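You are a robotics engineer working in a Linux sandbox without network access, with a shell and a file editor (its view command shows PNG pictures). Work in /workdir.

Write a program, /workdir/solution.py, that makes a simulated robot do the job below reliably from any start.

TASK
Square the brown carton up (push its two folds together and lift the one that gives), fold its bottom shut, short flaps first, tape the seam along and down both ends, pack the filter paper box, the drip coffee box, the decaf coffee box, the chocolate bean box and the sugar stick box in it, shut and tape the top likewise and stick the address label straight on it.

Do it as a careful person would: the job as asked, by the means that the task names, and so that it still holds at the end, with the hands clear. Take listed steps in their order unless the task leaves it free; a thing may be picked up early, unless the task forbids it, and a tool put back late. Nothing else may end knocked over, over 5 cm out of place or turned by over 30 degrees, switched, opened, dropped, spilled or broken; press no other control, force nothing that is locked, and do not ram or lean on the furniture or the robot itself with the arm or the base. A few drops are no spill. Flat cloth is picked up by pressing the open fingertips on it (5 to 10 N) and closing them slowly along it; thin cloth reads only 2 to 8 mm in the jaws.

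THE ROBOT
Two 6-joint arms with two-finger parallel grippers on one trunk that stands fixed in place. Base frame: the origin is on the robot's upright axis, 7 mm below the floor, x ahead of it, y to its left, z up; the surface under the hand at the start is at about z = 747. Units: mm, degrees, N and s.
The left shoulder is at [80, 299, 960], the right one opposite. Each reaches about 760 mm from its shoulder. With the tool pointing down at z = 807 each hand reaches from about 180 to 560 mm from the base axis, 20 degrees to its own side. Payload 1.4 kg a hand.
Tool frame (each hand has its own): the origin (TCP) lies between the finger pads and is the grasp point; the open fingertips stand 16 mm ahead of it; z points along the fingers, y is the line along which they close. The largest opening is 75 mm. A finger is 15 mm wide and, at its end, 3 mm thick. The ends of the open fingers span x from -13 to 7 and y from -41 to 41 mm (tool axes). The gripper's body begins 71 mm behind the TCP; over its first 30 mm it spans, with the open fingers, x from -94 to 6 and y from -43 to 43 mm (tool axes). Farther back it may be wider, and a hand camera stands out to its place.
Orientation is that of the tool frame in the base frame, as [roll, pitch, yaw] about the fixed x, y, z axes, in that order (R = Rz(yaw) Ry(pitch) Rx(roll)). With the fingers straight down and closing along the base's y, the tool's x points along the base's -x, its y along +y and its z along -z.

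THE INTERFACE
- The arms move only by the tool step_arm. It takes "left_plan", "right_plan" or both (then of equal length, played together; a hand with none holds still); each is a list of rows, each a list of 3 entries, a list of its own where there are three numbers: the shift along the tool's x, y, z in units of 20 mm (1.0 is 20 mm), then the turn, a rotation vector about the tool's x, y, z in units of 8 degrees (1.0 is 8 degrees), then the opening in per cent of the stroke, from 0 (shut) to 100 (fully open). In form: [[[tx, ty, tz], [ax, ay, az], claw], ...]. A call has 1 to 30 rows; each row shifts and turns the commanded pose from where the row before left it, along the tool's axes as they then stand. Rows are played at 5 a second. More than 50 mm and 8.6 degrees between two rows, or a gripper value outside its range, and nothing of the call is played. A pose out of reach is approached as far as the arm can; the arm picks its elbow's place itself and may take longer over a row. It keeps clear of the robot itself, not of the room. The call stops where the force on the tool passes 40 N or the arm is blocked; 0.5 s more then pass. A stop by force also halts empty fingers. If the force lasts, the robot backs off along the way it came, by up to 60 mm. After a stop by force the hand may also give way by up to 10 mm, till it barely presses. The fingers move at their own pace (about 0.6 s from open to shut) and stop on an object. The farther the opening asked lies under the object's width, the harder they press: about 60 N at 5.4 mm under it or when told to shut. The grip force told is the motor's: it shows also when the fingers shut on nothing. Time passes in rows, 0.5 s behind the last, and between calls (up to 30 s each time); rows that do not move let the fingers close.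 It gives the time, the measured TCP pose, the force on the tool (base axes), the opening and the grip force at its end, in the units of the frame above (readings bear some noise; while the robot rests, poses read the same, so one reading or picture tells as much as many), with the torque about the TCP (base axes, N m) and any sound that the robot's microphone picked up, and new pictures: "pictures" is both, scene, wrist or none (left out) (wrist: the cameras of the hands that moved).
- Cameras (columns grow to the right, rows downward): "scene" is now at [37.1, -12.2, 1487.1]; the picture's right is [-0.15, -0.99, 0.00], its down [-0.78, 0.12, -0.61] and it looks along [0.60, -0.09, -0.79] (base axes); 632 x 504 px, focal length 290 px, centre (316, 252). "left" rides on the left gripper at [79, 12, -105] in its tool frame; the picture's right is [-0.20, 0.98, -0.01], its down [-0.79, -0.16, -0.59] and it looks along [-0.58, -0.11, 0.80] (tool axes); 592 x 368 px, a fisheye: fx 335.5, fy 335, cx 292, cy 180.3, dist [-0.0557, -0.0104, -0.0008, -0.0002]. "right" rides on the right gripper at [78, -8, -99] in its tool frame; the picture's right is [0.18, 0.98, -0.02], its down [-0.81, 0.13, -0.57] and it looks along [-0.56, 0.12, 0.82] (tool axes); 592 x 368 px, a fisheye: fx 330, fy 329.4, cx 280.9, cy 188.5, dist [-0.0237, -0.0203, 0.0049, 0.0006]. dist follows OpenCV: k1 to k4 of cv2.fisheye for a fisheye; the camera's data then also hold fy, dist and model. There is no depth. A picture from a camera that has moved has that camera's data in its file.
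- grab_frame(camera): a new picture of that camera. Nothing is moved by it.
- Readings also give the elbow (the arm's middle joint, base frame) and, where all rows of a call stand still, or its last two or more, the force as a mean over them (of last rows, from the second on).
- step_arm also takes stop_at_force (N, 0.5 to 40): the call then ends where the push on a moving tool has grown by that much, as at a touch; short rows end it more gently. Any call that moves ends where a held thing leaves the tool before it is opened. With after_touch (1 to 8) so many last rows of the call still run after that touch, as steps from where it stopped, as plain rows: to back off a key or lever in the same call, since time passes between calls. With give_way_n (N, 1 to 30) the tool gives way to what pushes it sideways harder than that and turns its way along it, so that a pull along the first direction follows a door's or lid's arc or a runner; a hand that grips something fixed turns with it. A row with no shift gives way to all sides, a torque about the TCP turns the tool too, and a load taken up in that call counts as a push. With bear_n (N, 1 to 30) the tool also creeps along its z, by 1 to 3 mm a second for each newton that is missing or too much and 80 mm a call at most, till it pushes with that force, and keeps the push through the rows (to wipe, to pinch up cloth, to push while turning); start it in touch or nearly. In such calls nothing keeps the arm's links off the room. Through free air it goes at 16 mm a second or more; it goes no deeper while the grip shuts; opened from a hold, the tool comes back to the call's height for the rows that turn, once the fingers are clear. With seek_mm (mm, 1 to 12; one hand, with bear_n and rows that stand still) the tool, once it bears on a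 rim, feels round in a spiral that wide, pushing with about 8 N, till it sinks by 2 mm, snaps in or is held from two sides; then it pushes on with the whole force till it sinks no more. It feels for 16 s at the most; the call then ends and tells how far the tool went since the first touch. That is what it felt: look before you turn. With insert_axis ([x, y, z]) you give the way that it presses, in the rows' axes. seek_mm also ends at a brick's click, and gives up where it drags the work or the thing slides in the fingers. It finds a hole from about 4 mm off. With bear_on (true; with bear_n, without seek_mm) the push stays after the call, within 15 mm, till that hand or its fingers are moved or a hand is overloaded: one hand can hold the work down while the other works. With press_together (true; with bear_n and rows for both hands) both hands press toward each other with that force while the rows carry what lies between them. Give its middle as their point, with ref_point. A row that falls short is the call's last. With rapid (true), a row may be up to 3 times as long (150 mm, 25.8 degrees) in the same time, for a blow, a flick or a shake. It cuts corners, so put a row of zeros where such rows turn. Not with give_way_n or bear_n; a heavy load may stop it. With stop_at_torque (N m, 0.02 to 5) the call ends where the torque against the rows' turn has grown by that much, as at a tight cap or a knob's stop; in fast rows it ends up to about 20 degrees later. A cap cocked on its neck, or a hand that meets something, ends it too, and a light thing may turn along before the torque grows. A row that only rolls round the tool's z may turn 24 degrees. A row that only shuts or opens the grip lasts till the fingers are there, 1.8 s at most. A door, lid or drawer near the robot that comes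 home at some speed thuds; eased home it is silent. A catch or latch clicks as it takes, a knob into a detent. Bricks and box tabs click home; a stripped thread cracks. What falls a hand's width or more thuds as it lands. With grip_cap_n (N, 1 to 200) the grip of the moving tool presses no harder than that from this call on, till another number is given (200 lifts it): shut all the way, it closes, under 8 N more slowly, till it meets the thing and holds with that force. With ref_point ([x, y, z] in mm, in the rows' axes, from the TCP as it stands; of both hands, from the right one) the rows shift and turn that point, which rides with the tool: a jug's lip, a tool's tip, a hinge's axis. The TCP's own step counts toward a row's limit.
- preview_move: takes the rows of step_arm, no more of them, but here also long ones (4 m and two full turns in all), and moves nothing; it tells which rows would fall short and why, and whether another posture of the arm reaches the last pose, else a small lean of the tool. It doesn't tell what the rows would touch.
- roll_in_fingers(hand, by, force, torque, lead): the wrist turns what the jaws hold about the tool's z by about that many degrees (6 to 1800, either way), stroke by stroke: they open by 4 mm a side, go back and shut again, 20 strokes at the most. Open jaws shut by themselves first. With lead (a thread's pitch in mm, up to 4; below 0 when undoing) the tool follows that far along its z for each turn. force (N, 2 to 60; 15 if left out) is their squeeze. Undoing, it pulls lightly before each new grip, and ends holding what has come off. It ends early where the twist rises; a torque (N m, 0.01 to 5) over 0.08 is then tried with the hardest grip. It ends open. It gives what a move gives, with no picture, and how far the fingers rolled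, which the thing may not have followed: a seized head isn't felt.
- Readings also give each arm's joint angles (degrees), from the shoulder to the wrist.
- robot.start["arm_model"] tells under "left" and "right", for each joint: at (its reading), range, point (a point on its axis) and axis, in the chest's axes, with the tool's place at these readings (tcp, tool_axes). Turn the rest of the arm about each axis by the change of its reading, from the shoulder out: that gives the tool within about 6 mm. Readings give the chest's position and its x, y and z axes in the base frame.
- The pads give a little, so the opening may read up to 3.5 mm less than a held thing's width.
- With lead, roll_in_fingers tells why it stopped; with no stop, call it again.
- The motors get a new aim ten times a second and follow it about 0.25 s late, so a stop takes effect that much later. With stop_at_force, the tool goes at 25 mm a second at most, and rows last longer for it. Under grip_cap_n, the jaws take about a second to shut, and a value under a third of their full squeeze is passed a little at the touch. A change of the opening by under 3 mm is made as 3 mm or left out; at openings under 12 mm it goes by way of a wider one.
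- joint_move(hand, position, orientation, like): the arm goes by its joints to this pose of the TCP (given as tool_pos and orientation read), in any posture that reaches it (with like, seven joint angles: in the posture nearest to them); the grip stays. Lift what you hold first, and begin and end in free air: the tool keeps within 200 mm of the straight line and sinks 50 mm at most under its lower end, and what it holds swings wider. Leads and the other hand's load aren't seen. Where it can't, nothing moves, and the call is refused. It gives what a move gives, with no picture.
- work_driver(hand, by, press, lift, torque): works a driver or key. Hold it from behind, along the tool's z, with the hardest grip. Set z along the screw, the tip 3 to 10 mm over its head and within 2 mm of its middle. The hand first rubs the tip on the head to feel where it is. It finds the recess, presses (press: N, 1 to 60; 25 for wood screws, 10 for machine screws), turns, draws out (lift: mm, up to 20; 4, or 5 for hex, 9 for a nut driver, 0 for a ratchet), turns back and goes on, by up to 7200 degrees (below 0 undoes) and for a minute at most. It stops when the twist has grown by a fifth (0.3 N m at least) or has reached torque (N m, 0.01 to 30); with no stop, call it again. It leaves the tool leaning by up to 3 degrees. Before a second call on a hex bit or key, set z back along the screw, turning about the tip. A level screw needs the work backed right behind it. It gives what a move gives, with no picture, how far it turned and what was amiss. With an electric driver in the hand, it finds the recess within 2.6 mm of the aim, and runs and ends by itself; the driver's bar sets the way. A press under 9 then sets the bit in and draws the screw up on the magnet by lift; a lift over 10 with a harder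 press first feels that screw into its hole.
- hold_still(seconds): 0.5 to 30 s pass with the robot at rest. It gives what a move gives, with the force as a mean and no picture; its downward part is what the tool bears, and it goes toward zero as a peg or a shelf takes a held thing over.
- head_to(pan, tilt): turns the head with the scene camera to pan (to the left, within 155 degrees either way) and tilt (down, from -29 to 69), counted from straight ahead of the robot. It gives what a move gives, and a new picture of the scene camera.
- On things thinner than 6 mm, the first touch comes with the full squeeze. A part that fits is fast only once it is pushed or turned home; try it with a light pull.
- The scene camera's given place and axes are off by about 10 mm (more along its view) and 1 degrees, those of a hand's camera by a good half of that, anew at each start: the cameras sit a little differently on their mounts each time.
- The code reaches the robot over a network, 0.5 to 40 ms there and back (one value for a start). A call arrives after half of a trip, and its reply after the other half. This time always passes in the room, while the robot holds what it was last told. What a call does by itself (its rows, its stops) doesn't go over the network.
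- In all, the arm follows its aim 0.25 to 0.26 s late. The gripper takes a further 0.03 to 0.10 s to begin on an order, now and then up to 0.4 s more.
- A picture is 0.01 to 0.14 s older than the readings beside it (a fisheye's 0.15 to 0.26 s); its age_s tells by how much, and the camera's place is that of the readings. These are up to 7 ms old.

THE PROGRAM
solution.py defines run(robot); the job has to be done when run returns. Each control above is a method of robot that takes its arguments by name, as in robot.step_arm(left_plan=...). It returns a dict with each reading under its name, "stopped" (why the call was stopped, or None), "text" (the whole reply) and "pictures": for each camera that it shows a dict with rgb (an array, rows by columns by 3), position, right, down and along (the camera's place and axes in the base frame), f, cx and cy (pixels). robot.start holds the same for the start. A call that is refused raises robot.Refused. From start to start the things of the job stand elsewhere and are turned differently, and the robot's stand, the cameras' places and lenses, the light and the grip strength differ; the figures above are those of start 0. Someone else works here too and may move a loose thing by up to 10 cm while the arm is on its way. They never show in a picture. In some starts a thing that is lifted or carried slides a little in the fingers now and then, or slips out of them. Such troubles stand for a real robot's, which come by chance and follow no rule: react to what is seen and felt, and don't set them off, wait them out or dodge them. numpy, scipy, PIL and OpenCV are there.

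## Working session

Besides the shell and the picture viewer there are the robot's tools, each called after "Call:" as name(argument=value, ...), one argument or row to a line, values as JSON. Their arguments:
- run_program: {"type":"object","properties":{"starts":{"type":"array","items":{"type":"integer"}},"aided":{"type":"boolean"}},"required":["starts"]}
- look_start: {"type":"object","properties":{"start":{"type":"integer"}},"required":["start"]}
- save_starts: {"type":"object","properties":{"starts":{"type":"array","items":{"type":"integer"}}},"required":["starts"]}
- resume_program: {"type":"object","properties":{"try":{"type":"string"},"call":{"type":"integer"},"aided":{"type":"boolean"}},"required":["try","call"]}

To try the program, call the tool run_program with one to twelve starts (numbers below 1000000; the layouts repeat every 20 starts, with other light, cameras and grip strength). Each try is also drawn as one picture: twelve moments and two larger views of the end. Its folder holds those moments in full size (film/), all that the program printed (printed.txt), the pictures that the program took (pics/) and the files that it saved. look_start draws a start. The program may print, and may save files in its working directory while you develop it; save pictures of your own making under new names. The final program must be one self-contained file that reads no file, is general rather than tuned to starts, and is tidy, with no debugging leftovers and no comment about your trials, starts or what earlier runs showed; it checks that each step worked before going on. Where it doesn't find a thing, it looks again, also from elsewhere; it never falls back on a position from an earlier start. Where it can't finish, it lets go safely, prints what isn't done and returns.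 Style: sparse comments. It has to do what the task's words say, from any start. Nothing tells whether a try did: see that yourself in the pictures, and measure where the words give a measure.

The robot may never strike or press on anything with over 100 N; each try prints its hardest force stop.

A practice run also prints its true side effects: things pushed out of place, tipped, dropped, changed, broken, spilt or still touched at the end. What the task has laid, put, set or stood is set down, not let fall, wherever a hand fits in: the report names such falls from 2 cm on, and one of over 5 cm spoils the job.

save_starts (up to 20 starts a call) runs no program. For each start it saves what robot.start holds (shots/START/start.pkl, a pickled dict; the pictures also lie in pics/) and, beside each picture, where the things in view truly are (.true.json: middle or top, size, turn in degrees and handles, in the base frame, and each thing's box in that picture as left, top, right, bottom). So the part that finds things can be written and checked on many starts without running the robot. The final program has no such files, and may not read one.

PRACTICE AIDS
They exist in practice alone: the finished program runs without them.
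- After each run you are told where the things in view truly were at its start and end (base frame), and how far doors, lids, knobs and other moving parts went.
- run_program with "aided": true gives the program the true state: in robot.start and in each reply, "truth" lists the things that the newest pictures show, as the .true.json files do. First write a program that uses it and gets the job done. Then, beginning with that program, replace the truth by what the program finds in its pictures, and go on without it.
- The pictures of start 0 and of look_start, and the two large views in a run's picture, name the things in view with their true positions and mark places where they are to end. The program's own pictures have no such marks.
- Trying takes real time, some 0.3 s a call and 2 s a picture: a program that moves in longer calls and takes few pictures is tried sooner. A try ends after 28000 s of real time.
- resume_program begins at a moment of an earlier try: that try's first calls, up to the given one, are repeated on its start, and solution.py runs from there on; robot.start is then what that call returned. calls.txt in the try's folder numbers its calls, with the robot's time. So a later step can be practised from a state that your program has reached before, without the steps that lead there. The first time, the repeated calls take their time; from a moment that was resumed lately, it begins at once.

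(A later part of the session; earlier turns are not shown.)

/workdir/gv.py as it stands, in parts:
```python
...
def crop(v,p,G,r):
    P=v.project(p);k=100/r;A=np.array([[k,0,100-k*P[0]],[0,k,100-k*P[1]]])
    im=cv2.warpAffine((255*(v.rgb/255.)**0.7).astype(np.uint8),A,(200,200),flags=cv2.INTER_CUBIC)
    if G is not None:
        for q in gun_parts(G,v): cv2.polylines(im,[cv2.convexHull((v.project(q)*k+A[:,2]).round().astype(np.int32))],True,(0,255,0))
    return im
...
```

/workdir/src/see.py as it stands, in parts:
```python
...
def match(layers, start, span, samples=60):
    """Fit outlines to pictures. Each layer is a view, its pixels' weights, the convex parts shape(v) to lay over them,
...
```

Call:
run_program(
  starts=[800,801,802,803,804,805,806,807,808,809,810,811],
)

```text
start 800: the program ran to its end; ended at 1619 s after 809 calls; force stops 0; side effects: none; picture: runs/092_start800/film.png
truly, at the start (base frame, mm): brown carton middle [436.0, 54.0, 740.0], turned -94.0 degrees; filter paper box middle [618.0, 102.0, 752.0], turned 123.0 degrees; brown carton inside top [392.0, 57.0, 816.0], turned -94.0 degrees; drip coffee box middle [556.0, 224.0, 758.0], turned -10.0 degrees; decaf coffee box middle [620.0, 367.0, 758.0], turned 90.0 degrees; chocolate bean box middle [439.0, 298.0, 755.0], turned 178.0 degrees; sugar stick box middle [324.0, 360.0, 753.0], turned 8.0 degrees; address label middle [374.0, -428.0, 813.0], turned -94.0 degrees; brown carton back bottom flap middle [338.0, -90.0, 749.0], turned to 0.0 degrees (shut 90.0, open 0.0); brown carton front bottom flap middle [348.0, 60.0, 740.0], turned to 0.0 degrees (shut 90.0, open 0.0); brown carton left bottom flap middle [354.0, 95.0, 746.0], turned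 to 0.0 degrees (shut 90.0, open 0.0); brown carton back wall middle [427.0, -95.0, 749.0], turned to 178.0 degrees (shut 90.0, open 0.0); slate coaster middle [440.0, 673.0, 742.0], turned 35.0 degrees; brown carton left wall middle [439.0, 89.0, 746.0], turned to 2.0 degrees (shut 90.0, open 0.0); brown carton back top flap middle [516.0, -101.0, 749.0], turned to 0.0 degrees (shut 90.0, open 0.0); brown carton front top flap middle [525.0, 49.0, 740.0], turned to 0.0 degrees (shut 90.0, open 0.0)
truly, at the end (base frame, mm): address label middle [460.0, 100.0, 843.0], turned -4.0 degrees; label feeder middle [407.0, -430.0, 775.0], turned -94.0 degrees; slate coaster middle [440.0, 673.0, 742.0], turned 35.0 degrees; roast sample tin middle [350.0, -766.0, 769.0], turned -94.0 degrees; red tape gun middle [473.0, -283.0, 767.0], turned 8.0 degrees; brown carton left top flap middle [494.0, 179.0, 837.0], turned to 89.9 degrees (shut 90.0, open 0.0); riser knob middle [440.0, -768.0, 747.0], turned -94.0 degrees; roast sample tin middle [345.0, -841.0, 769.0], turned -94.0 degrees
truly, parts that move: brown carton back bottom flap turns from 90 (shut) to 0 (open) degrees: 0 at the start, -1.4 to 90.8 on the way, 90.1 at the end; brown carton front bottom flap turns from 90 (shut) to 0 (open) degrees: 0 at the start, -4.3 to 90.8 on the way, 90.1 at the end; brown carton left bottom flap turns from 90 (shut) to 0 (open) degrees: 0 at the start, 0 to 165.9 on the way, 89.9 at the end; brown carton back wall turns from 90 (shut) to 0 (open) degrees: 178 at the start, 45 to 178 on the way, 89 at the end; brown carton left wall turns from 90 (shut) to 0 (open) degrees: 2 at the start, 2 to 135 on the way, 91 at the end; brown carton back top flap turns from 90 (shut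) to 0 (open) degrees: 0 at the start, 0 to 90.3 on the way, 90.3 at the end; brown carton front top flap turns from 90 (shut) to 0 (open) degrees: 0 at the start, -0.5 to 90.3 on the way, 90.2 at the end; brown carton left top flap turns from 90 (shut) to 0 (open) degrees: 0 at the start, 0 to 109.9 on the way, 89.9 at the end
Trouble: stopped in row 20 (right hand): the held thing left the tool; the commanded pose is now the measured one.
The carton is packed, taped and labelled.

start 801: the program ran to its end; ended at 269 s after 187 calls; force stops 0; side effects: none; picture: runs/092_start801/film.png
truly, at the start (base frame, mm): filter paper box middle [433.0, -3.0, 761.0], turned 66.0 degrees; brown carton inside top [289.0, -150.0, 825.0], turned -129.0 degrees; drip coffee box middle [482.0, 164.0, 767.0], turned -180.0 degrees; decaf coffee box middle [478.0, -110.0, 767.0], turned 122.0 degrees; chocolate bean box middle [565.0, 51.0, 764.0], turned -3.0 degrees; sugar stick box middle [362.0, 65.0, 762.0], turned -70.0 degrees; address label middle [-9.0, -533.0, 822.0], turned -129.0 degrees; brown carton back top flap middle [297.0, -350.0, 758.0], turned to 0.0 degrees (shut 90.0, open 0.0); brown carton back wall middle [228.0, -294.0, 758.0], turned to 178.0 degrees (shut 90.0, open 0.0); brown carton front top flap middle [392.0, -234.0, 748.0], turned to 0.0 degrees (shut 90.0, open 0.0); brown carton left bottom flap middle [280.0, -97.0, 755.0], turned to 0.0 degrees (shut 90.0, open 0.0); brown carton left top flap middle [411.0, -205.0, 755.0], turned to 0.0 degrees (shut 90.0, open 0.0); brown carton back bottom flap middle [160.0, -238.0, 758.0], turned to 0.0 degrees (shut 90.0, open 0.0); brown carton left wall middle [346.0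, -151.0, 755.0], turned to 2.0 degrees (shut 90.0, open 0.0); brown carton front bottom flap middle [255.0, -122.0, 748.0], turned to 0.0 degrees (shut 90.0, open 0.0); red tape gun middle [140.0, -469.0, 776.0], turned -41.0 degrees
truly, at the end (base frame, mm): brown carton middle [323.0, -178.0, 748.0], turned -129.0 degrees; filter paper box middle [433.0, -3.0, 761.0], turned 66.0 degrees; brown carton inside top [289.0, -150.0, 825.0], turned -129.0 degrees; drip coffee box middle [482.0, 164.0, 767.0], turned -180.0 degrees; decaf coffee box middle [478.0, -110.0, 767.0], turned 122.0 degrees; chocolate bean box middle [565.0, 51.0, 764.0], turned -3.0 degrees; sugar stick box middle [362.0, 65.0, 762.0], turned -70.0 degrees; address label middle [-9.0, -533.0, 822.0], turned -129.0 degrees; red tape gun middle [140.0, -469.0, 776.0], turned -41.0 degrees; brown carton right top flap middle [272.0, -375.0, 751.0], turned to -0.0 degrees (shut 90.0, open 0.0); brown carton back top flap middle [297.0, -350.0, 758.0], turned to 0.0 degrees (shut 90.0, open 0.0); label feeder middle [17.0, -554.0, 784.0], turned -129.0 degrees; brown carton back wall middle [228.0, -294.0, 758.0], turned to 178.0 degrees (shut 90.0, open 0.0); brown carton back bottom flap middle [160.0, -238.0, 758.0], turned to 0.0 degrees (shut 90.0, open 0.0); carton leaflet middle [553.0, -463.0, 879.0], turned -129.0 degrees; brown carton front top flap middle [392.0, -234.0, 748.0], turned to 0.0 degrees (shut 90.0, open 0.0)
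truly, parts that move: brown carton back top flap turns from 90 (shut) to 0 (open) degrees: 0 at the start, 0 to 0 on the way, 0 at the end; brown carton back wall turns from 90 (shut) to 0 (open) degrees: 178 at the start, 178 to 178 on the way, 178 at the end; brown carton front top flap turns from 90 (shut) to 0 (open) degrees: 0 at the start, 0 to 0 on the way, 0 at the end; brown carton left bottom flap turns from 90 (shut) to 0 (open) degrees: 0 at the start, 0 to 0 on the way, 0 at the end; brown carton left top flap turns from 90 (shut) to 0 (open) degrees: 0 at the start, 0 to 0 on the way, 0 at the end; brown carton back bottom flap turns from 90 (shut) to 0 (open) degrees: 0 at the start, 0 to 0 on the way, 0 at the end; brown carton left wall turns from 90 (shut) to 0 (open) degrees: 2 at the start, 2 to 2 on the way, 2 at the end; brown carton front bottom flap turns from 90 (shut) to 0 (open) degrees: 0 at the start, 0 to 0 on the way, 0 at the end
Trouble: the tape gun is nowhere to be seen.
Trouble: the tape gun is nowhere to be seen.
Trouble: the tape gun is nowhere to be seen.
Trouble: the tape gun is nowhere to be seen.
Trouble: the tape gun is nowhere to be seen.
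Trouble: the tape gun is nowhere to be seen.
Trouble: the tape gun is nowhere to be seen.
Not done: make room, square the carton, turn its bottom up, fold the bottom, tape the bottom, turn it top up, pack the boxes, fold the top, tape the top, stick the label on.

start 802: the program ran to its end; ended at 1576 s after 768 calls; force stops 0; side effects: none; picture: runs/092_start802/film.png
truly, at the start (base frame, mm): brown carton middle [474.0, 69.0, 744.0], turned -86.0 degrees; filter paper box middle [576.0, 374.0, 756.0], turned -96.0 degrees; brown carton inside top [429.0, 66.0, 821.0], turned -86.0 degrees; drip coffee box middle [398.0, 393.0, 762.0], turned 10.0 degrees; decaf coffee box middle [638.0, 207.0, 762.0], turned 67.0 degrees; chocolate bean box middle [309.0, 209.0, 759.0], turned 112.0 degrees; sugar stick box middle [455.0, 257.0, 757.0], turned 112.0 degrees; address label middle [472.0, -417.0, 817.0], turned -86.0 degrees; brown carton back bottom flap middle [394.0, -86.0, 753.0], turned to 0.0 degrees (shut 90.0, open 0.0); brown carton front bottom flap middle [385.0, 63.0, 744.0], turned to 0.0 degrees (shut 90.0, open 0.0); brown carton left bottom flap middle [387.0, 98.0, 751.0], turned to 0.0 degrees (shut 90.0, open 0.0); brown carton back wall middle [483.0, -81.0, 753.0], turned to 178.0 degrees (shut 90.0, open 0.0); brown carton left wall middle [471.0, 104.0, 751.0], turned to 2.0 degrees (shut 90.0, open 0.0); brown carton left top flap middle [556.0, 109.0, 751.0], turned to 0.0 degrees (shut 90.0, open 0.0); brown carton back top flap middle [571.0, -76.0, 753.0], turned to 0.0 degrees (shut 90.0, open 0.0); brown carton front top flap middle [562.0, 74.0, 744.0], turned to 0.0 degrees (shut 90.0, open 0.0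)
truly, at the end (base frame, mm): address label middle [461.0, 99.0, 847.0], turned -3.0 degrees; label feeder middle [504.0, -415.0, 780.0], turned -86.0 degrees; slate coaster middle [390.0, 739.0, 746.0], turned -12.0 degrees; roast sample tin middle [489.0, -756.0, 773.0], turned -86.0 degrees
truly, parts that move: brown carton back bottom flap turns from 90 (shut) to 0 (open) degrees: 0 at the start, -1.4 to 90.6 on the way, 90.1 at the end; brown carton front bottom flap turns from 90 (shut) to 0 (open) degrees: 0 at the start, -4.9 to 90.6 on the way, 90.1 at the end; brown carton left bottom flap turns from 90 (shut) to 0 (open) degrees: 0 at the start, 0 to 164.9 on the way, 89.9 at the end; brown carton back wall turns from 90 (shut) to 0 (open) degrees: 178 at the start, 45 to 178 on the way, 88.9 at the end; brown carton left wall turns from 90 (shut) to 0 (open) degrees: 2 at the start, 2 to 135 on the way, 92.4 at the end; brown carton left top flap turns from 90 (shut) to 0 (open) degrees: 0 at the start, 0 to 111.7 on the way, 90 at the end; brown carton back top flap turns from 90 (shut) to 0 (open) degrees: 0 at the start, -0.4 to 90.3 on the way, 90.3 at the end; brown carton front top flap turns from 90 (shut) to 0 (open) degrees: 0 at the start, -0.4 to 90.3 on the way, 90.2 at the end
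The carton is packed, taped and labelled.

start 803: the program ran to its end; ended at 1901 s after 966 calls; force stops 1, the hardest at 40 N; side effects: none; picture: runs/092_start803/film.png
truly, at the start (base frame, mm): filter paper box middle [717.0, 393.0, 757.0], turned -115.0 degrees; brown carton inside top [426.0, 255.0, 821.0], turned -113.0 degrees; drip coffee box middle [608.0, 492.0, 763.0], turned 43.0 degrees; decaf coffee box middle [312.0, 315.0, 763.0], turned -85.0 degrees; chocolate bean box middle [344.0, 473.0, 760.0], turned 62.0 degrees; sugar stick box middle [660.0, 115.0, 758.0], turned 47.0 degrees; address label middle [539.0, -366.0, 818.0], turned -76.0 degrees; brown carton left bottom flap middle [403.0, 303.0, 751.0], turned to 0.0 degrees (shut 90.0, open 0.0); brown carton front bottom flap middle [386.0, 272.0, 745.0], turned to 0.0 degrees (shut 90.0, open 0.0); brown carton left wall middle [481.0, 269.0, 751.0], turned to 2.0 degrees (shut 90.0, open 0.0); red tape gun middle [467.0, -182.0, 772.0], turned -4.0 degrees; label feeder middle [571.0, -358.0, 780.0], turned -76.0 degrees; brown carton back bottom flap middle [326.0, 135.0, 754.0], turned to 0.0 degrees (shut 90.0, open 0.0); brown carton left top flap middle [559.0, 236.0, 751.0], turned to 0.0 degrees (shut 90.0, open 0.0); brown carton front top flap middle [549.0, 202.0, 745.0], turned to 0.0 degrees (shut 90.0, open 0.0); brown carton right bottom flap middle [316.0, 101.0, 747.0], turned to -0.0 degrees (shut 90.0, open 0.0)
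truly, at the end (base frame, mm): address label middle [461.0, 101.0, 848.0], turned -2.0 degrees; roast sample tin middle [475.0, -684.0, 774.0], turned -87.0 degrees; label feeder middle [571.0, -358.0, 780.0], turned -76.0 degrees; roast sample tin middle [479.0, -759.0, 774.0], turned -87.0 degrees
truly, parts that move: brown carton left bottom flap turns from 90 (shut) to 0 (open) degrees: 0 at the start, 0 to 165.8 on the way, 90 at the end; brown carton front bottom flap turns from 90 (shut) to 0 (open) degrees: 0 at the start, -3.6 to 90.6 on the way, 90.1 at the end; brown carton left wall turns from 90 (shut) to 0 (open) degrees: 2 at the start, 2 to 114.9 on the way, 91.1 at the end; brown carton back bottom flap turns from 90 (shut) to 0 (open) degrees: 0 at the start, -1.4 to 90.6 on the way, 90.1 at the end; brown carton left top flap turns from 90 (shut) to 0 (open) degrees: 0 at the start, 0 to 110.1 on the way, 90 at the end; brown carton front top flap turns from 90 (shut) to 0 (open) degrees: 0 at the start, -0.3 to 90.3 on the way, 90.2 at the end; brown carton right bottom flap turns from 90 (shut) to 0 (open) degrees: -0 at the start, -0 to 168.9 on the way, 89.8 at the end; brown carton back wall turns from 90 (shut) to 0 (open) degrees: 178 at the start, 45 to 178 on the way, 88.9 at the end
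Trouble: stopped in row 4 (left hand): the held thing left the tool; the commanded pose is now the measured one.
Trouble: stopped in row 8 (left hand): the force on the tool passed its limit at 40 N (the readings are from after the stop); the commanded pose is now the measured one.
Trouble: stopped in row 7 (right hand): the held thing left the tool; the commanded pose is now the measured one.
Trouble: stopped in row 7 (left hand): the held thing left the tool; the commanded pose is now the measured one.
The carton is packed, taped and labelled.

start 804: the program ran to its end; ended at 1562 s after 764 calls; force stops 0; side effects: none; picture: runs/092_start804/film.png
truly, at the start (base frame, mm): brown carton middle [341.0, 190.0, 733.0], turned -76.0 degrees; filter paper box middle [581.0, 535.0, 745.0], turned -145.0 degrees; brown carton inside top [297.0, 180.0, 809.0], turned -76.0 degrees; drip coffee box middle [589.0, 383.0, 751.0], turned 47.0 degrees; decaf coffee box middle [331.0, 420.0, 751.0], turned 13.0 degrees; chocolate bean box middle [456.0, 446.0, 748.0], turned -18.0 degrees; sugar stick box middle [461.0, 378.0, 746.0], turned 176.0 degrees; address label middle [306.0, -327.0, 806.0], turned -80.0 degrees; brown carton back bottom flap middle [291.0, 23.0, 742.0], turned to 0.0 degrees (shut 90.0, open 0.0); brown carton back wall middle [377.0, 45.0, 742.0], turned to 178.0 degrees (shut 90.0, open 0.0); brown carton front bottom flap middle [254.0, 169.0, 733.0], turned to 0.0 degrees (shut 90.0, open 0.0); brown carton left bottom flap middle [250.0, 204.0, 739.0], turned to 0.0 degrees (shut 90.0, open 0.0); brown carton back top flap middle [463.0, 66.0, 742.0], turned to 0.0 degrees (shut 90.0, open 0.0); brown carton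 left wall middle [332.0, 224.0, 739.0], turned to 2.0 degrees (shut 90.0, open 0.0); brown carton front top flap middle [427.0, 212.0, 733.0], turned to 0.0 degrees (shut 90.0, open 0.0); brown carton left top flap middle [415.0, 245.0, 739.0], turned to 0.0 degrees (shut 90.0, open 0.0)
truly, at the end (base frame, mm): address label middle [461.0, 100.0, 837.0], turned -3.0 degrees; label feeder middle [338.0, -322.0, 768.0], turned -80.0 degrees; roast sample tin middle [417.0, -635.0, 762.0], turned -89.0 degrees; roast sample tin middle [418.0, -710.0, 762.0], turned -89.0 degrees; riser knob middle [507.0, -629.0, 740.0], turned -89.0 degrees; roast sample tin middle [419.0, -785.0, 762.0], turned -89.0 degrees; riser knob middle [508.0, -682.0, 740.0], turned -89.0 degrees; brown carton left top flap middle [492.0, 179.0, 830.0], turned to 90.0 degrees (shut 90.0, open 0.0)
truly, parts that move: brown carton back bottom flap turns from 90 (shut) to 0 (open) degrees: 0 at the start, -1.4 to 90.6 on the way, 90.1 at the end; brown carton back wall turns from 90 (shut) to 0 (open) degrees: 178 at the start, 45 to 178 on the way, 88.8 at the end; brown carton front bottom flap turns from 90 (shut) to 0 (open) degrees: 0 at the start, -4.6 to 90.6 on the way, 90.1 at the end; brown carton left bottom flap turns from 90 (shut) to 0 (open) degrees: 0 at the start, 0 to 166.1 on the way, 89.9 at the end; brown carton back top flap turns from 90 (shut) to 0 (open) degrees: 0 at the start, 0 to 90.3 on the way, 90.3 at the end; brown carton left wall turns from 90 (shut) to 0 (open) degrees: 2 at the start, 2 to 112 on the way, 91.2 at the end; brown carton front top flap turns from 90 (shut) to 0 (open) degrees: 0 at the start, -1.5 to 90.3 on the way, 90.2 at the end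; brown carton left top flap turns from 90 (shut) to 0 (open) degrees: 0 at the start, -0.8 to 110.4 on the way, 90 at the end
Trouble: the decaf coffee box is not where it was.
Trouble: the carton is not where it was.
The carton is packed, taped and labelled.

start 805: the program ran to its end; ended at 1702 s after 809 calls; force stops 0; side effects: none; picture: runs/092_start805/film.png
truly, at the start (base frame, mm): filter paper box middle [717.0, 216.0, 754.0], turned 69.0 degrees; brown carton inside top [405.0, 7.0, 818.0], turned -103.0 degrees; drip coffee box middle [381.0, 185.0, 760.0], turned -86.0 degrees; decaf coffee box middle [511.0, 231.0, 760.0], turned 34.0 degrees; chocolate bean box middle [672.0, 30.0, 757.0], turned 59.0 degrees; sugar stick box middle [629.0, -82.0, 755.0], turned 164.0 degrees; address label middle [453.0, -534.0, 815.0], turned -120.0 degrees; brown carton back bottom flap middle [329.0, -130.0, 750.0], turned to 0.0 degrees (shut 90.0, open 0.0); brown carton back wall middle [415.0, -149.0, 750.0], turned to 178.0 degrees (shut 90.0, open 0.0); brown carton back top flap middle [502.0, -169.0, 750.0], turned to 0.0 degrees (shut 90.0, open 0.0); brown carton left bottom flap middle [373.0, 50.0, 748.0], turned to 0.0 degrees (shut 90.0, open 0.0); brown carton front bottom flap middle [362.0, 16.0, 741.0], turned to 0.0 degrees (shut 90.0, open 0.0); brown carton left wall middle [456.0, 31.0, 748.0], turned to 2.0 degrees (shut 90.0, open 0.0); red tape gun middle [486.0, -361.0, 769.0], turned -12.0 degrees; brown carton front top flap middle [535.0, -23.0, 741.0], turned to 0.0 degrees (shut 90.0, open 0.0); brown carton left top flap middle [539.0, 12.0, 748.0], turned to 0.0 degrees (shut 90.0, open 0.0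)
truly, at the end (base frame, mm): address label middle [463.0, 99.0, 844.0], turned -6.0 degrees; label feeder middle [481.0, -551.0, 777.0], turned -120.0 degrees; red tape gun middle [492.0, -361.0, 769.0], turned -11.0 degrees; roast sample tin middle [328.0, -820.0, 771.0], turned -97.0 degrees; slate coaster middle [509.0, 678.0, 744.0], turned -33.0 degrees; brown carton left top flap middle [497.0, 176.0, 839.0], turned to 89.9 degrees (shut 90.0, open 0.0)
truly, parts that move: brown carton back bottom flap turns from 90 (shut) to 0 (open) degrees: 0 at the start, -1.4 to 90.6 on the way, 90 at the end; brown carton back wall turns from 90 (shut) to 0 (open) degrees: 178 at the start, 45 to 178 on the way, 89 at the end; brown carton back top flap turns from 90 (shut) to 0 (open) degrees: 0 at the start, 0 to 90.3 on the way, 90.3 at the end; brown carton left bottom flap turns from 90 (shut) to 0 (open) degrees: 0 at the start, 0 to 164.7 on the way, 89.9 at the end; brown carton front bottom flap turns from 90 (shut) to 0 (open) degrees: 0 at the start, -5.2 to 90.6 on the way, 90 at the end; brown carton left wall turns from 90 (shut) to 0 (open) degrees: 2 at the start, 2 to 135 on the way, 92.4 at the end; brown carton front top flap turns from 90 (shut) to 0 (open) degrees: 0 at the start, -0.4 to 90.3 on the way, 90.2 at the end; brown carton left top flap turns from 90 (shut) to 0 (open) degrees: 0 at the start, 0 to 111.9 on the way, 89.9 at the end
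The carton is packed, taped and labelled.

start 806: the program ran to its end; ended at 2007 s after 995 calls; force stops 0; side effects: none; picture: runs/092_start806/film.png
truly, at the start (base frame, mm): filter paper box middle [714.0, 453.0, 747.0], turned 68.0 degrees; brown carton inside top [423.0, 169.0, 811.0], turned -81.0 degrees; drip coffee box middle [353.0, 403.0, 753.0], turned 71.0 degrees; decaf coffee box middle [588.0, 429.0, 753.0], turned 80.0 degrees; chocolate bean box middle [659.0, 97.0, 750.0], turned -75.0 degrees; sugar stick box middle [469.0, 498.0, 748.0], turned -88.0 degrees; address label middle [425.0, -294.0, 808.0], turned -118.0 degrees; label feeder middle [455.0, -309.0, 770.0], turned -118.0 degrees; brown carton left bottom flap middle [377.0, 198.0, 741.0], turned to 0.0 degrees (shut 90.0, open 0.0); brown carton front bottom flap middle [379.0, 163.0, 734.0], turned to 0.0 degrees (shut 90.0, open 0.0); roast sample tin middle [429.0, -624.0, 764.0], turned -91.0 degrees; brown carton left wall middle [461.0, 211.0, 741.0], turned to 2.0 degrees (shut 90.0, open 0.0); red tape gun middle [499.0, -134.0, 762.0], turned -10.0 degrees; riser knob middle [519.0, -621.0, 742.0], turned -91.0 degrees; roast sample tin middle [428.0, -699.0, 764.0], turned -91.0 degrees; brown carton left top flap middle [545.0, 223.0, 741.0], turned to 0.0 degrees (shut 90.0, open 0.0)
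truly, at the end (base frame, mm): address label middle [453.0, 103.0, 838.0], turned -6.0 degrees; roast sample tin middle [429.0, -624.0, 764.0], turned -91.0 degrees; label feeder middle [455.0, -309.0, 770.0], turned -118.0 degrees; roast sample tin middle [428.0, -699.0, 764.0], turned -91.0 degrees; riser knob middle [519.0, -621.0, 742.0], turned -91.0 degrees; roast sample tin middle [427.0, -774.0, 764.0], turned -91.0 degrees; riser knob middle [518.0, -674.0, 742.0], turned -91.0 degrees
truly, parts that move: brown carton left bottom flap turns from 90 (shut) to 0 (open) degrees: 0 at the start, 0 to 165.5 on the way, 89.9 at the end; brown carton front bottom flap turns from 90 (shut) to 0 (open) degrees: 0 at the start, -4.7 to 90.7 on the way, 90 at the end; brown carton left wall turns from 90 (shut) to 0 (open) degrees: 2 at the start, 2 to 135 on the way, 92.4 at the end; brown carton left top flap turns from 90 (shut) to 0 (open) degrees: 0 at the start, 0 to 108.1 on the way, 90 at the end; brown carton right bottom flap turns from 90 (shut) to 0 (open) degrees: -0 at the start, -0 to 169.2 on the way, 89.7 at the end; brown carton front top flap turns from 90 (shut) to 0 (open) degrees: 0 at the start, -0.4 to 90.3 on the way, 90.2 at the end; brown carton back bottom flap turns from 90 (shut) to 0 (open) degrees: 0 at the start, -1.4 to 90.8 on the way, 90 at the end; brown carton back wall turns from 90 (shut) to 0 (open) degrees: 178 at the start, 45 to 178 on the way, 88.9 at the end
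Trouble: the tape gun's roller has lost its way on the carton.
Trouble: the tape gun's roller has lost its way on the carton.
The carton is packed, taped and labelled.

start 807: the program ran to its end; ended at 1573 s after 767 calls; force stops 0; side effects: none; picture: runs/092_start807/film.png
truly, at the start (base frame, mm): filter paper box middle [532.0, 443.0, 756.0], turned 11.0 degrees; brown carton inside top [494.0, 94.0, 821.0], turned -117.0 degrees; drip coffee box middle [362.0, 181.0, 762.0], turned 91.0 degrees; decaf coffee box middle [548.0, 301.0, 762.0], turned -42.0 degrees; chocolate bean box middle [418.0, 423.0, 759.0], turned -76.0 degrees; sugar stick box middle [717.0, 412.0, 757.0], turned -6.0 degrees; address label middle [416.0, -454.0, 817.0], turned -100.0 degrees; brown carton back bottom flap middle [386.0, -19.0, 753.0], turned to 0.0 degrees (shut 90.0, open 0.0); brown carton right bottom flap middle [373.0, -52.0, 747.0], turned to -0.0 degrees (shut 90.0, open 0.0); brown carton back wall middle [465.0, -60.0, 753.0], turned to 178.0 degrees (shut 90.0, open 0.0); brown carton front bottom flap middle [454.0, 114.0, 744.0], turned to 0.0 degrees (shut 90.0, open 0.0); brown carton left bottom flap middle [474.0, 143.0, 751.0], turned to 0.0 degrees (shut 90.0, open 0.0); brown carton back top flap middle [543.0, -101.0, 753.0], turned to 0.0 degrees (shut 90.0, open 0.0); brown carton left wall middle [549.0, 104.0, 751.0], turned to 2.0 degrees (shut 90.0, open 0.0); brown carton front top flap middle [612.0, 32.0, 744.0], turned to 0.0 degrees (shut 90.0, open 0.0); brown carton left top flap middle [625.0, 65.0, 751.0], turned to 0.0 degrees (shut 90.0, open 0.0)
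truly, at the end (base frame, mm): address label middle [461.0, 102.0, 847.0], turned -3.0 degrees; label feeder middle [448.0, -459.0, 780.0], turned -100.0 degrees; slate coaster middle [483.0, 689.0, 746.0], turned 25.0 degrees; brown carton left top flap middle [490.0, 180.0, 842.0], turned to 90.0 degrees (shut 90.0, open 0.0); roast sample tin middle [479.0, -760.0, 773.0], turned -90.0 degrees
truly, parts that move: brown carton back bottom flap turns from 90 (shut) to 0 (open) degrees: 0 at the start, -1.4 to 90.6 on the way, 90.1 at the end; brown carton right bottom flap turns from 90 (shut) to 0 (open) degrees: -0 at the start, -0 to 169 on the way, 89.8 at the end; brown carton back wall turns from 90 (shut) to 0 (open) degrees: 178 at the start, 45 to 178 on the way, 88.9 at the end; brown carton front bottom flap turns from 90 (shut) to 0 (open) degrees: 0 at the start, -4.2 to 90.6 on the way, 90.1 at the end; brown carton left bottom flap turns from 90 (shut) to 0 (open) degrees: 0 at the start, 0 to 165.9 on the way, 89.9 at the end; brown carton back top flap turns from 90 (shut) to 0 (open) degrees: 0 at the start, 0 to 90.3 on the way, 90.3 at the end; brown carton left wall turns from 90 (shut) to 0 (open) degrees: 2 at the start, 2 to 109.1 on the way, 91.1 at the end; brown carton front top flap turns from 90 (shut) to 0 (open) degrees: 0 at the start, -0.3 to 90.3 on the way, 90.2 at the end
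The carton is packed, taped and labelled.

start 808: the program ran to its end; ended at 1637 s after 797 calls; force stops 0; side effects: none; picture: runs/092_start808/film.png
truly, at the start (base frame, mm): filter paper box middle [658.0, 33.0, 748.0], turned 79.0 degrees; brown carton inside top [457.0, 193.0, 812.0], turned -115.0 degrees; drip coffee box middle [444.0, 505.0, 754.0], turned -165.0 degrees; decaf coffee box middle [719.0, 417.0, 754.0], turned -49.0 degrees; chocolate bean box middle [692.0, 243.0, 751.0], turned 107.0 degrees; sugar stick box middle [383.0, 409.0, 749.0], turned 69.0 degrees; address label middle [369.0, -383.0, 809.0], turned -115.0 degrees; label feeder middle [399.0, -397.0, 771.0], turned -115.0 degrees; brown carton left bottom flap middle [435.0, 242.0, 742.0], turned to 0.0 degrees (shut 90.0, open 0.0); brown carton front bottom flap middle [417.0, 211.0, 735.0], turned to 0.0 degrees (shut 90.0, open 0.0); red tape gun middle [465.0, -218.0, 763.0], turned -16.0 degrees; brown carton left wall middle [512.0, 206.0, 742.0], turned to 2.0 degrees (shut 90.0, open 0.0); brown carton back bottom flap middle [354.0, 75.0, 745.0], turned to 0.0 degrees (shut 90.0, open 0.0); brown carton right bottom flap middle [343.0, 42.0, 738.0], turned to -0.0 degrees (shut 90.0, open 0.0); brown carton left top flap middle [590.0, 170.0, 742.0], turned to 0.0 degrees (shut 90.0, open 0.0); roast sample tin middle [423.0, -702.0, 765.0], turned -92.0 degrees
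truly, at the end (base frame, mm): address label middle [461.0, 98.0, 839.0], turned -4.0 degrees; label feeder middle [399.0, -397.0, 771.0], turned -115.0 degrees; roast sample tin middle [423.0, -702.0, 765.0], turned -92.0 degrees; roast sample tin middle [421.0, -777.0, 765.0], turned -92.0 degrees; riser knob middle [513.0, -701.0, 743.0], turned -92.0 degrees; red tape gun middle [472.0, -214.0, 763.0], turned -14.0 degrees
truly, parts that move: brown carton left bottom flap turns from 90 (shut) to 0 (open) degrees: 0 at the start, 0 to 164.7 on the way, 90 at the end; brown carton front bottom flap turns from 90 (shut) to 0 (open) degrees: 0 at the start, -4.5 to 90.6 on the way, 90.1 at the end; brown carton left wall turns from 90 (shut) to 0 (open) degrees: 2 at the start, 2 to 108.8 on the way, 92.3 at the end; brown carton back bottom flap turns from 90 (shut) to 0 (open) degrees: 0 at the start, -1.7 to 90.6 on the way, 90.1 at the end; brown carton right bottom flap turns from 90 (shut) to 0 (open) degrees: -0 at the start, -0 to 168.8 on the way, 89.8 at the end; brown carton left top flap turns from 90 (shut) to 0 (open) degrees: 0 at the start, 0 to 109.7 on the way, 89.9 at the end; brown carton right top flap turns from 90 (shut) to 0 (open) degrees: -0 at the start, -0.7 to 105.8 on the way, 89.9 at the end; brown carton back wall turns from 90 (shut) to 0 (open) degrees: 178 at the start, 45 to 178 on the way, 88.9 at the end
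The carton is packed, taped and labelled.

start 809: the program ran to its end; ended at 1604 s after 795 calls; force stops 0; side effects: none; picture: runs/092_start809/film.png
truly, at the start (base frame, mm): brown carton middle [366.0, 93.0, 749.0], turned -99.0 degrees; filter paper box middle [404.0, 397.0, 761.0], turned -178.0 degrees; brown carton inside top [322.0, 100.0, 826.0], turned -99.0 degrees; drip coffee box middle [315.0, 480.0, 767.0], turned -75.0 degrees; decaf coffee box middle [260.0, 307.0, 767.0], turned -156.0 degrees; chocolate bean box middle [590.0, 344.0, 764.0], turned 56.0 degrees; sugar stick box middle [449.0, 294.0, 762.0], turned -65.0 degrees; address label middle [419.0, -400.0, 823.0], turned -72.0 degrees; brown carton back bottom flap middle [255.0, -41.0, 758.0], turned to 0.0 degrees (shut 90.0, open 0.0); brown carton back wall middle [342.0, -55.0, 758.0], turned to 178.0 degrees (shut 90.0, open 0.0); brown carton front bottom flap middle [278.0, 107.0, 749.0], turned to 0.0 degrees (shut 90.0, open 0.0); brown carton left bottom flap middle [288.0, 141.0, 756.0], turned to 0.0 degrees (shut 90.0, open 0.0); brown carton back top flap middle [430.0, -69.0, 758.0], turned to 0.0 degrees (shut 90.0, open 0.0); brown carton left wall middle [372.0, 128.0, 756.0], turned to 2.0 degrees (shut 90.0, open 0.0); brown carton front top flap middle [454.0, 79.0, 749.0], turned to 0.0 degrees (shut 90.0, open 0.0); brown carton left top flap middle [455.0, 114.0, 756.0], turned to 0.0 degrees (shut 90.0, open 0.0)
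truly, at the end (base frame, mm): address label middle [460.0, 99.0, 852.0], turned -3.0 degrees; label feeder middle [450.0, -390.0, 785.0], turned -72.0 degrees; roast sample tin middle [408.0, -715.0, 778.0], turned -87.0 degrees; slate coaster middle [313.0, 777.0, 751.0], turned -36.0 degrees; roast sample tin middle [412.0, -790.0, 778.0], turned -87.0 degrees; brown carton left top flap middle [491.0, 178.0, 847.0], turned to 90.0 degrees (shut 90.0, open 0.0); riser knob middle [497.0, -706.0, 756.0], turned -87.0 degrees
truly, parts that move: brown carton back bottom flap turns from 90 (shut) to 0 (open) degrees: 0 at the start, -1.5 to 90.6 on the way, 90.1 at the end; brown carton back wall turns from 90 (shut) to 0 (open) degrees: 178 at the start, 45 to 178 on the way, 89.1 at the end; brown carton front bottom flap turns from 90 (shut) to 0 (open) degrees: 0 at the start, -1.5 to 90.6 on the way, 90.1 at the end; brown carton left bottom flap turns from 90 (shut) to 0 (open) degrees: 0 at the start, 0 to 168.5 on the way, 90 at the end; brown carton back top flap turns from 90 (shut) to 0 (open) degrees: 0 at the start, 0 to 90.3 on the way, 90.3 at the end; brown carton left wall turns from 90 (shut) to 0 (open) degrees: 2 at the start, 2 to 135 on the way, 90.9 at the end; brown carton front top flap turns from 90 (shut) to 0 (open) degrees: 0 at the start, -0.7 to 90.3 on the way, 90.2 at the end; brown carton left top flap turns from 90 (shut) to 0 (open) degrees: 0 at the start, 0 to 110.8 on the way, 90 at the end
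The carton is packed, taped and labelled.

start 810: the program ran to its end; ended at 1768 s after 871 calls; force stops 0; side effects: none; picture: runs/092_start810/film.png
truly, at the start (base frame, mm): brown carton middle [391.0, 27.0, 740.0], turned -94.0 degrees; filter paper box middle [277.0, 240.0, 752.0], turned 21.0 degrees; brown carton inside top [347.0, 30.0, 817.0], turned -94.0 degrees; drip coffee box middle [318.0, 398.0, 758.0], turned 101.0 degrees; decaf coffee box middle [520.0, 273.0, 758.0], turned -7.0 degrees; chocolate bean box middle [475.0, 165.0, 755.0], turned -22.0 degrees; sugar stick box middle [514.0, 363.0, 753.0], turned 55.0 degrees; address label middle [320.0, -512.0, 813.0], turned -88.0 degrees; label feeder middle [353.0, -510.0, 776.0], turned -88.0 degrees; red tape gun middle [348.0, -298.0, 767.0], turned -3.0 degrees; slate coaster middle [395.0, 657.0, 742.0], turned -47.0 degrees; brown carton right bottom flap middle [293.0, -151.0, 743.0], turned to -0.0 degrees (shut 90.0, open 0.0); brown carton right wall middle [377.0, -158.0, 743.0], turned to 2.0 degrees (shut 90.0, open 0.0); brown carton back bottom flap middle [291.0, -116.0, 749.0], turned to 0.0 degrees (shut 90.0, open 0.0); size sign middle [567.0, 644.0, 773.0], turned -78.0 degrees; brown carton back wall middle [380.0, -123.0, 749.0], turned to 178.0 degrees (shut 90.0, open 0.0)
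truly, at the end (base frame, mm): address label middle [461.0, 99.0, 843.0], turned -4.0 degrees; label feeder middle [353.0, -510.0, 776.0], turned -88.0 degrees; red tape gun middle [373.0, -297.0, 767.0], turned 0.0 degrees; slate coaster middle [395.0, 657.0, 742.0], turned -47.0 degrees; roast sample tin middle [231.0, -794.0, 769.0], turned -96.0 degrees; riser knob middle [321.0, -800.0, 747.0], turned -96.0 degrees; riser post middle [404.0, -816.0, 800.0], turned -96.0 degrees; roast sample tin middle [223.0, -869.0, 769.0], turned -96.0 degrees; brown carton left top flap middle [493.0, 178.0, 837.0], turned to 89.9 degrees (shut 90.0, open 0.0)
truly, parts that move: brown carton right bottom flap turns from 90 (shut) to 0 (open) degrees: -0 at the start, -0 to 168.9 on the way, 89.8 at the end; brown carton right wall turns from 90 (shut) to 0 (open) degrees: 2 at the start, 2 to 134.8 on the way, 91.1 at the end; brown carton back bottom flap turns from 90 (shut) to 0 (open) degrees: 0 at the start, -1.5 to 90.6 on the way, 90.1 at the end; brown carton back wall turns from 90 (shut) to 0 (open) degrees: 178 at the start, 45.2 to 178 on the way, 88.9 at the end; brown carton back top flap turns from 90 (shut) to 0 (open) degrees: 0 at the start, 0 to 90.3 on the way, 90.3 at the end; brown carton left bottom flap turns from 90 (shut) to 0 (open) degrees: 0 at the start, 0 to 164.7 on the way, 90 at the end; brown carton left wall turns from 90 (shut) to 0 (open) degrees: 2 at the start, 2 to 134.8 on the way, 91.1 at the end; brown carton front bottom flap turns from 90 (shut) to 0 (open) degrees: 0 at the start, -5 to 90.6 on the way, 90.1 at the end
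Trouble: the tape gun's roller has lost its way on the carton.
The carton is packed, taped and labelled.

start 811: the program ran to its end; ended at 1596 s after 788 calls; force stops 0; side effects: none; picture: runs/092_start811/film.png
truly, at the start (base frame, mm): brown carton middle [444.0, 29.0, 752.0], turned -73.0 degrees; filter paper box middle [346.0, 245.0, 764.0], turned -111.0 degrees; brown carton inside top [401.0, 16.0, 828.0], turned -73.0 degrees; drip coffee box middle [657.0, 179.0, 770.0], turned -15.0 degrees; decaf coffee box middle [597.0, 368.0, 770.0], turned -159.0 degrees; chocolate bean box middle [489.0, 391.0, 767.0], turned 97.0 degrees; sugar stick box middle [518.0, 215.0, 765.0], turned 179.0 degrees; address label middle [537.0, -470.0, 825.0], turned -102.0 degrees; brown carton back bottom flap middle [403.0, -141.0, 761.0], turned to 0.0 degrees (shut 90.0, open 0.0); brown carton front bottom flap middle [359.0, 2.0, 752.0], turned to 0.0 degrees (shut 90.0, open 0.0); brown carton left bottom flap middle [352.0, 37.0, 758.0], turned to 0.0 degrees (shut 90.0, open 0.0); brown carton back wall middle [488.0, -115.0, 761.0], turned to 178.0 degrees (shut 90.0, open 0.0); brown carton left wall middle [434.0, 62.0, 758.0], turned to 2.0 degrees (shut 90.0, open 0.0); brown carton back top flap middle [573.0, -88.0, 761.0], turned to 0.0 degrees (shut 90.0, open 0.0); red tape gun middle [493.0, -291.0, 779.0], turned 3.0 degrees; brown carton front top flap middle [529.0, 55.0, 752.0], turned to 0.0 degrees (shut 90.0, open 0.0)
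truly, at the end (base frame, mm): address label middle [462.0, 100.0, 855.0], turned -3.0 degrees; slate coaster middle [421.0, 711.0, 754.0], turned -52.0 degrees; label feeder middle [570.0, -477.0, 787.0], turned -102.0 degrees; roast sample tin middle [396.0, -780.0, 781.0], turned -92.0 degrees; red tape gun middle [497.0, -288.0, 779.0], turned 5.0 degrees; brown carton left top flap middle [492.0, 180.0, 849.0], turned to 90.0 degrees (shut 90.0, open 0.0)
truly, parts that move: brown carton back bottom flap turns from 90 (shut) to 0 (open) degrees: 0 at the start, -1.7 to 90.8 on the way, 90 at the end; brown carton front bottom flap turns from 90 (shut) to 0 (open) degrees: 0 at the start, -4.9 to 90.7 on the way, 90 at the end; brown carton left bottom flap turns from 90 (shut) to 0 (open) degrees: 0 at the start, 0 to 164.4 on the way, 89.9 at the end; brown carton back wall turns from 90 (shut) to 0 (open) degrees: 178 at the start, 45 to 178 on the way, 88.9 at the end; brown carton left wall turns from 90 (shut) to 0 (open) degrees: 2 at the start, 2 to 135 on the way, 91.1 at the end; brown carton back top flap turns from 90 (shut) to 0 (open) degrees: 0 at the start, -0.9 to 90.3 on the way, 90.3 at the end; brown carton front top flap turns from 90 (shut) to 0 (open) degrees: 0 at the start, -0.2 to 90.3 on the way, 90.2 at the end; brown carton left top flap turns from 90 (shut) to 0 (open) degrees: 0 at the start, 0 to 111.8 on the way, 90 at the end
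Trouble: the drip coffee box is not where it was.
The carton is packed, taped and labelled.
```

```bash
cd /workdir; cp solution.py old/solution_092.py; cat > ends.py <<'EOF'
import sys,glob
from PIL import Image,ImageDraw
D=sorted(sum([glob.glob('runs/%s*'%a) for a in sys.argv[1:]],[]))
W,H=300,230;n=4
im=Image.new('RGB',(W*n,H*((len(D)+n-1)//n)))
for i,d in enumerate(D):
    f=sorted(glob.glob(d+'/pics/*_scene.png'),key=lambda p:int(p.split('/')[-1].split('_')[0]))[-1]
    a=Image.open(f).crop((180,170,360,308)).resize((W,H),Image.LANCZOS);ImageDraw.Draw(a).text((3,3),d[5:],fill='yellow');im.paste(a,(W*(i%n),H*(i//n)))
im.save('v/a.png')
EOF
python3 ends.py 092; ls runs/092_start803 runs/092_start803/film; cat runs/092_start803/printed.txt | cut -c1-100
```

```text
runs/092_start803:
calls.txt
film
film.png
pics
printed.txt
solution.py

runs/092_start803/film:
00_0s.png
01_363s.png
02_661s.png
03_1012s.png
04_1244s.png
05_1373s.png
06_1475s.png
07_1574s.png
08_1719s.png
09_1773s.png
10_1872s.png
11_1901s.png
Trouble: stopped in row 4 (left hand): the held thing left the tool; the commanded pose is now the m
Trouble: stopped in row 8 (left hand): the force on the tool passed its limit at 40 N (the readings 
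Trouble: stopped in row 7 (right hand): the held thing left the tool; the commanded pose is now the 
Trouble: stopped in row 7 (left hand): the held thing left the tool; the commanded pose is now the m
The carton is packed, taped and labelled.
```

View /workdir/v/a.png

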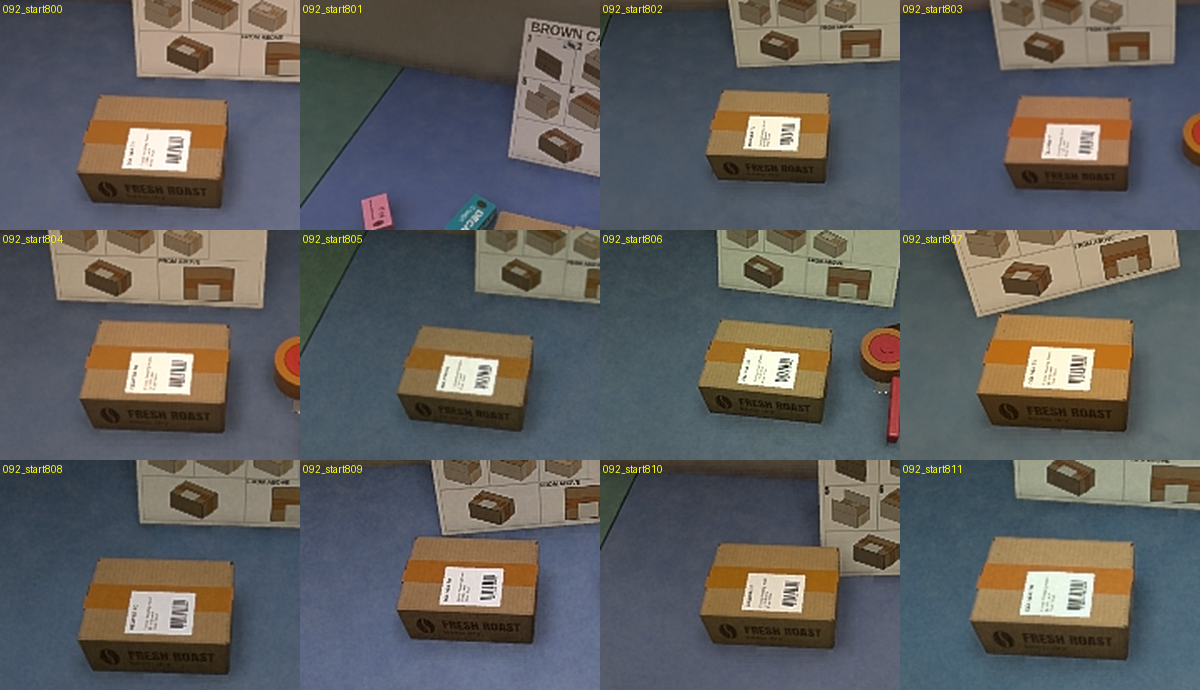

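```bash
cd /workdir && python3 - <<'EOF'
import re
for s in (803,806,810):
    L=[l.split() for l in open(f'runs/092_start{s}/calls.txt') if re.match(r'\d+ ',l)]
    print(s,[(l[0],l[1]) for i,l in enumerate(L[:-2]) if l[3]=='step_arm' and L[i+1][3]=='joint_move' and L[i+2][3]=='joint_move'])
EOF
sed -n '545,640p' runs/092_start803/calls.txt | awk '{printf "%s:%s:%s ", $1,int($2),substr($4,1,1)}'; echo; ls runs/092_start803/pics | grep png | tr '\n' ' ' | sed 's/.png//g' | cut -c1-1800; head -c 600 runs/092_start803/pics/000_scene.json
```

```text
803 [('78', '115.8'), ('82', '120.5'), ('421', '836.2'), ('582', '1146.2')]
806 []
810 []
545:1075:s 546:1075:j 547:1081:s 548:1081:g 549:1084:s 550:1084:j 551:1092:s 552:1093:s 553:1094:s 554:1094:s 555:1094:g 556:1096:s 557:1098:s 558:1100:s 559:1103:s 560:1105:s 561:1107:s 562:1108:s 563:1111:s 564:1111:j 565:1111:g 566:1115:s 567:1115:g 568:1117:s 569:1118:j 570:1124:s 571:1124:g 572:1128:s 573:1129:j 574:1135:s 575:1135:s 576:1136:s 577:1137:s 578:1137:g 579:1139:s 580:1142:s 581:1143:s 582:1146:s 583:1146:j 584:1147:j 585:1149:s 586:1151:s 587:1153:s 588:1154:s 589:1157:s 590:1157:j 591:1157:g 592:1160:g 593:1163:s 594:1163:g 595:1166:s 596:1166:j 597:1172:s 598:1172:g 599:1174:s 600:1175:j 601:1181:s 602:1182:s 603:1183:s 604:1183:s 605:1183:g 606:1185:s 607:1189:s 608:1190:s 609:1195:s 610:1196:s 611:1197:s 612:1197:s 613:1197:g 614:1204:s 615:1205:s 616:1207:s 617:1209:s 618:1217:s 619:1219:s 620:1221:s 621:1224:s 622:1226:s 623:1227:s 624:1233:s 625:1234:j 626:1238:s 627:1243:s 628:1243:j 629:1243:g 630:1246:g 631:1249:s 632:1249:g 633:1252:s 634:1252:j 635:1259:s 636:1260:s 637:1260:s 638:1261:s 639:1261:g 640:1263:s 
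000_left 000_right 000_scene 003_scene 004_scene 005_scene 006_scene 007_scene 008_scene 010_left 013_left 015_left 017_left 020_left 022_left 025_left 027_left 029_left 032_left 034_left 038_right 041_right 043_right 045_right 048_right 050_right 053_right 055_right 057_right 060_right 062_right 065_scene 068_scene 069_scene 070_scene 071_scene 074_left 077_scene 079_left 088_left 1000_scene 1001_scene 104_scene 105_scene 106_scene 107_scene 109_left 113_scene 115_left 122_left 134_scene 136_left 144_left 155_scene 157_left 162_left 168_scene 176_scene 177_scene 179_left 183_left 189_scene 196_scene 197_scene 199_left 203_left 211_left 215_scene 217_left 221_left 224_scene 225_scene 226_scene 227_scene 229_left 233_left 236_scene 238_left 242_left 248_scene 269_scene 272_scene 275_scene 287_scene 290_scene 293_scene 304_scene 307_scene 318_scene 319_scene 323_scene 347_scene 350_scene 362_scene 363_scene 365_right 377_left 378_scene 388_right 389_scene 394_scene 441_right 442_scene 450_left 451_scene 462_scene 463_scene 465_right 481_scene 482_scene 483_scene 486_scene 499_scene 502_scene 514_scene 515_scene 517_left 521_left 525_scene 526_scene 528_left 532_left 539_left 549_scene 551_left 555_left 562_left 570_scene 576_scene 577_scene 579_left 583_left 590_left 600_scene 602_left 606_left 613_left 626_scene 627_scene 629_left 633_left 640_left 648_scene 664_scene 665_scene 667_left 674_left 683_scene 689_scene 690_scene 692_left 697_left 705_scene 711_scene 712_scene 714_left 721_left 729_scene 736_scene 739_scene 751_scene 754_scene 765_scene 769_scene 814_scene 817_scene 829_scene 830_scene 832_right 844_left 845_scene 855_right 856_scene 861_scene 914_right 915_scene 925_left 926_scene 941_scene 942_scene 943_scene 944_scene 959_scene 974_scene 975_scene 992_scen
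{"position": [36.1, 11.7, 1485.8], "right": [0.1412, -0.99, 0.0], "down": [-0.7928, -0.1131, -0.5988], "along": [0.5928, 0.0846, -0.8009], "f": 253.2, "cx": 316.0, "cy": 252.0, "age_s": 0.043}
```

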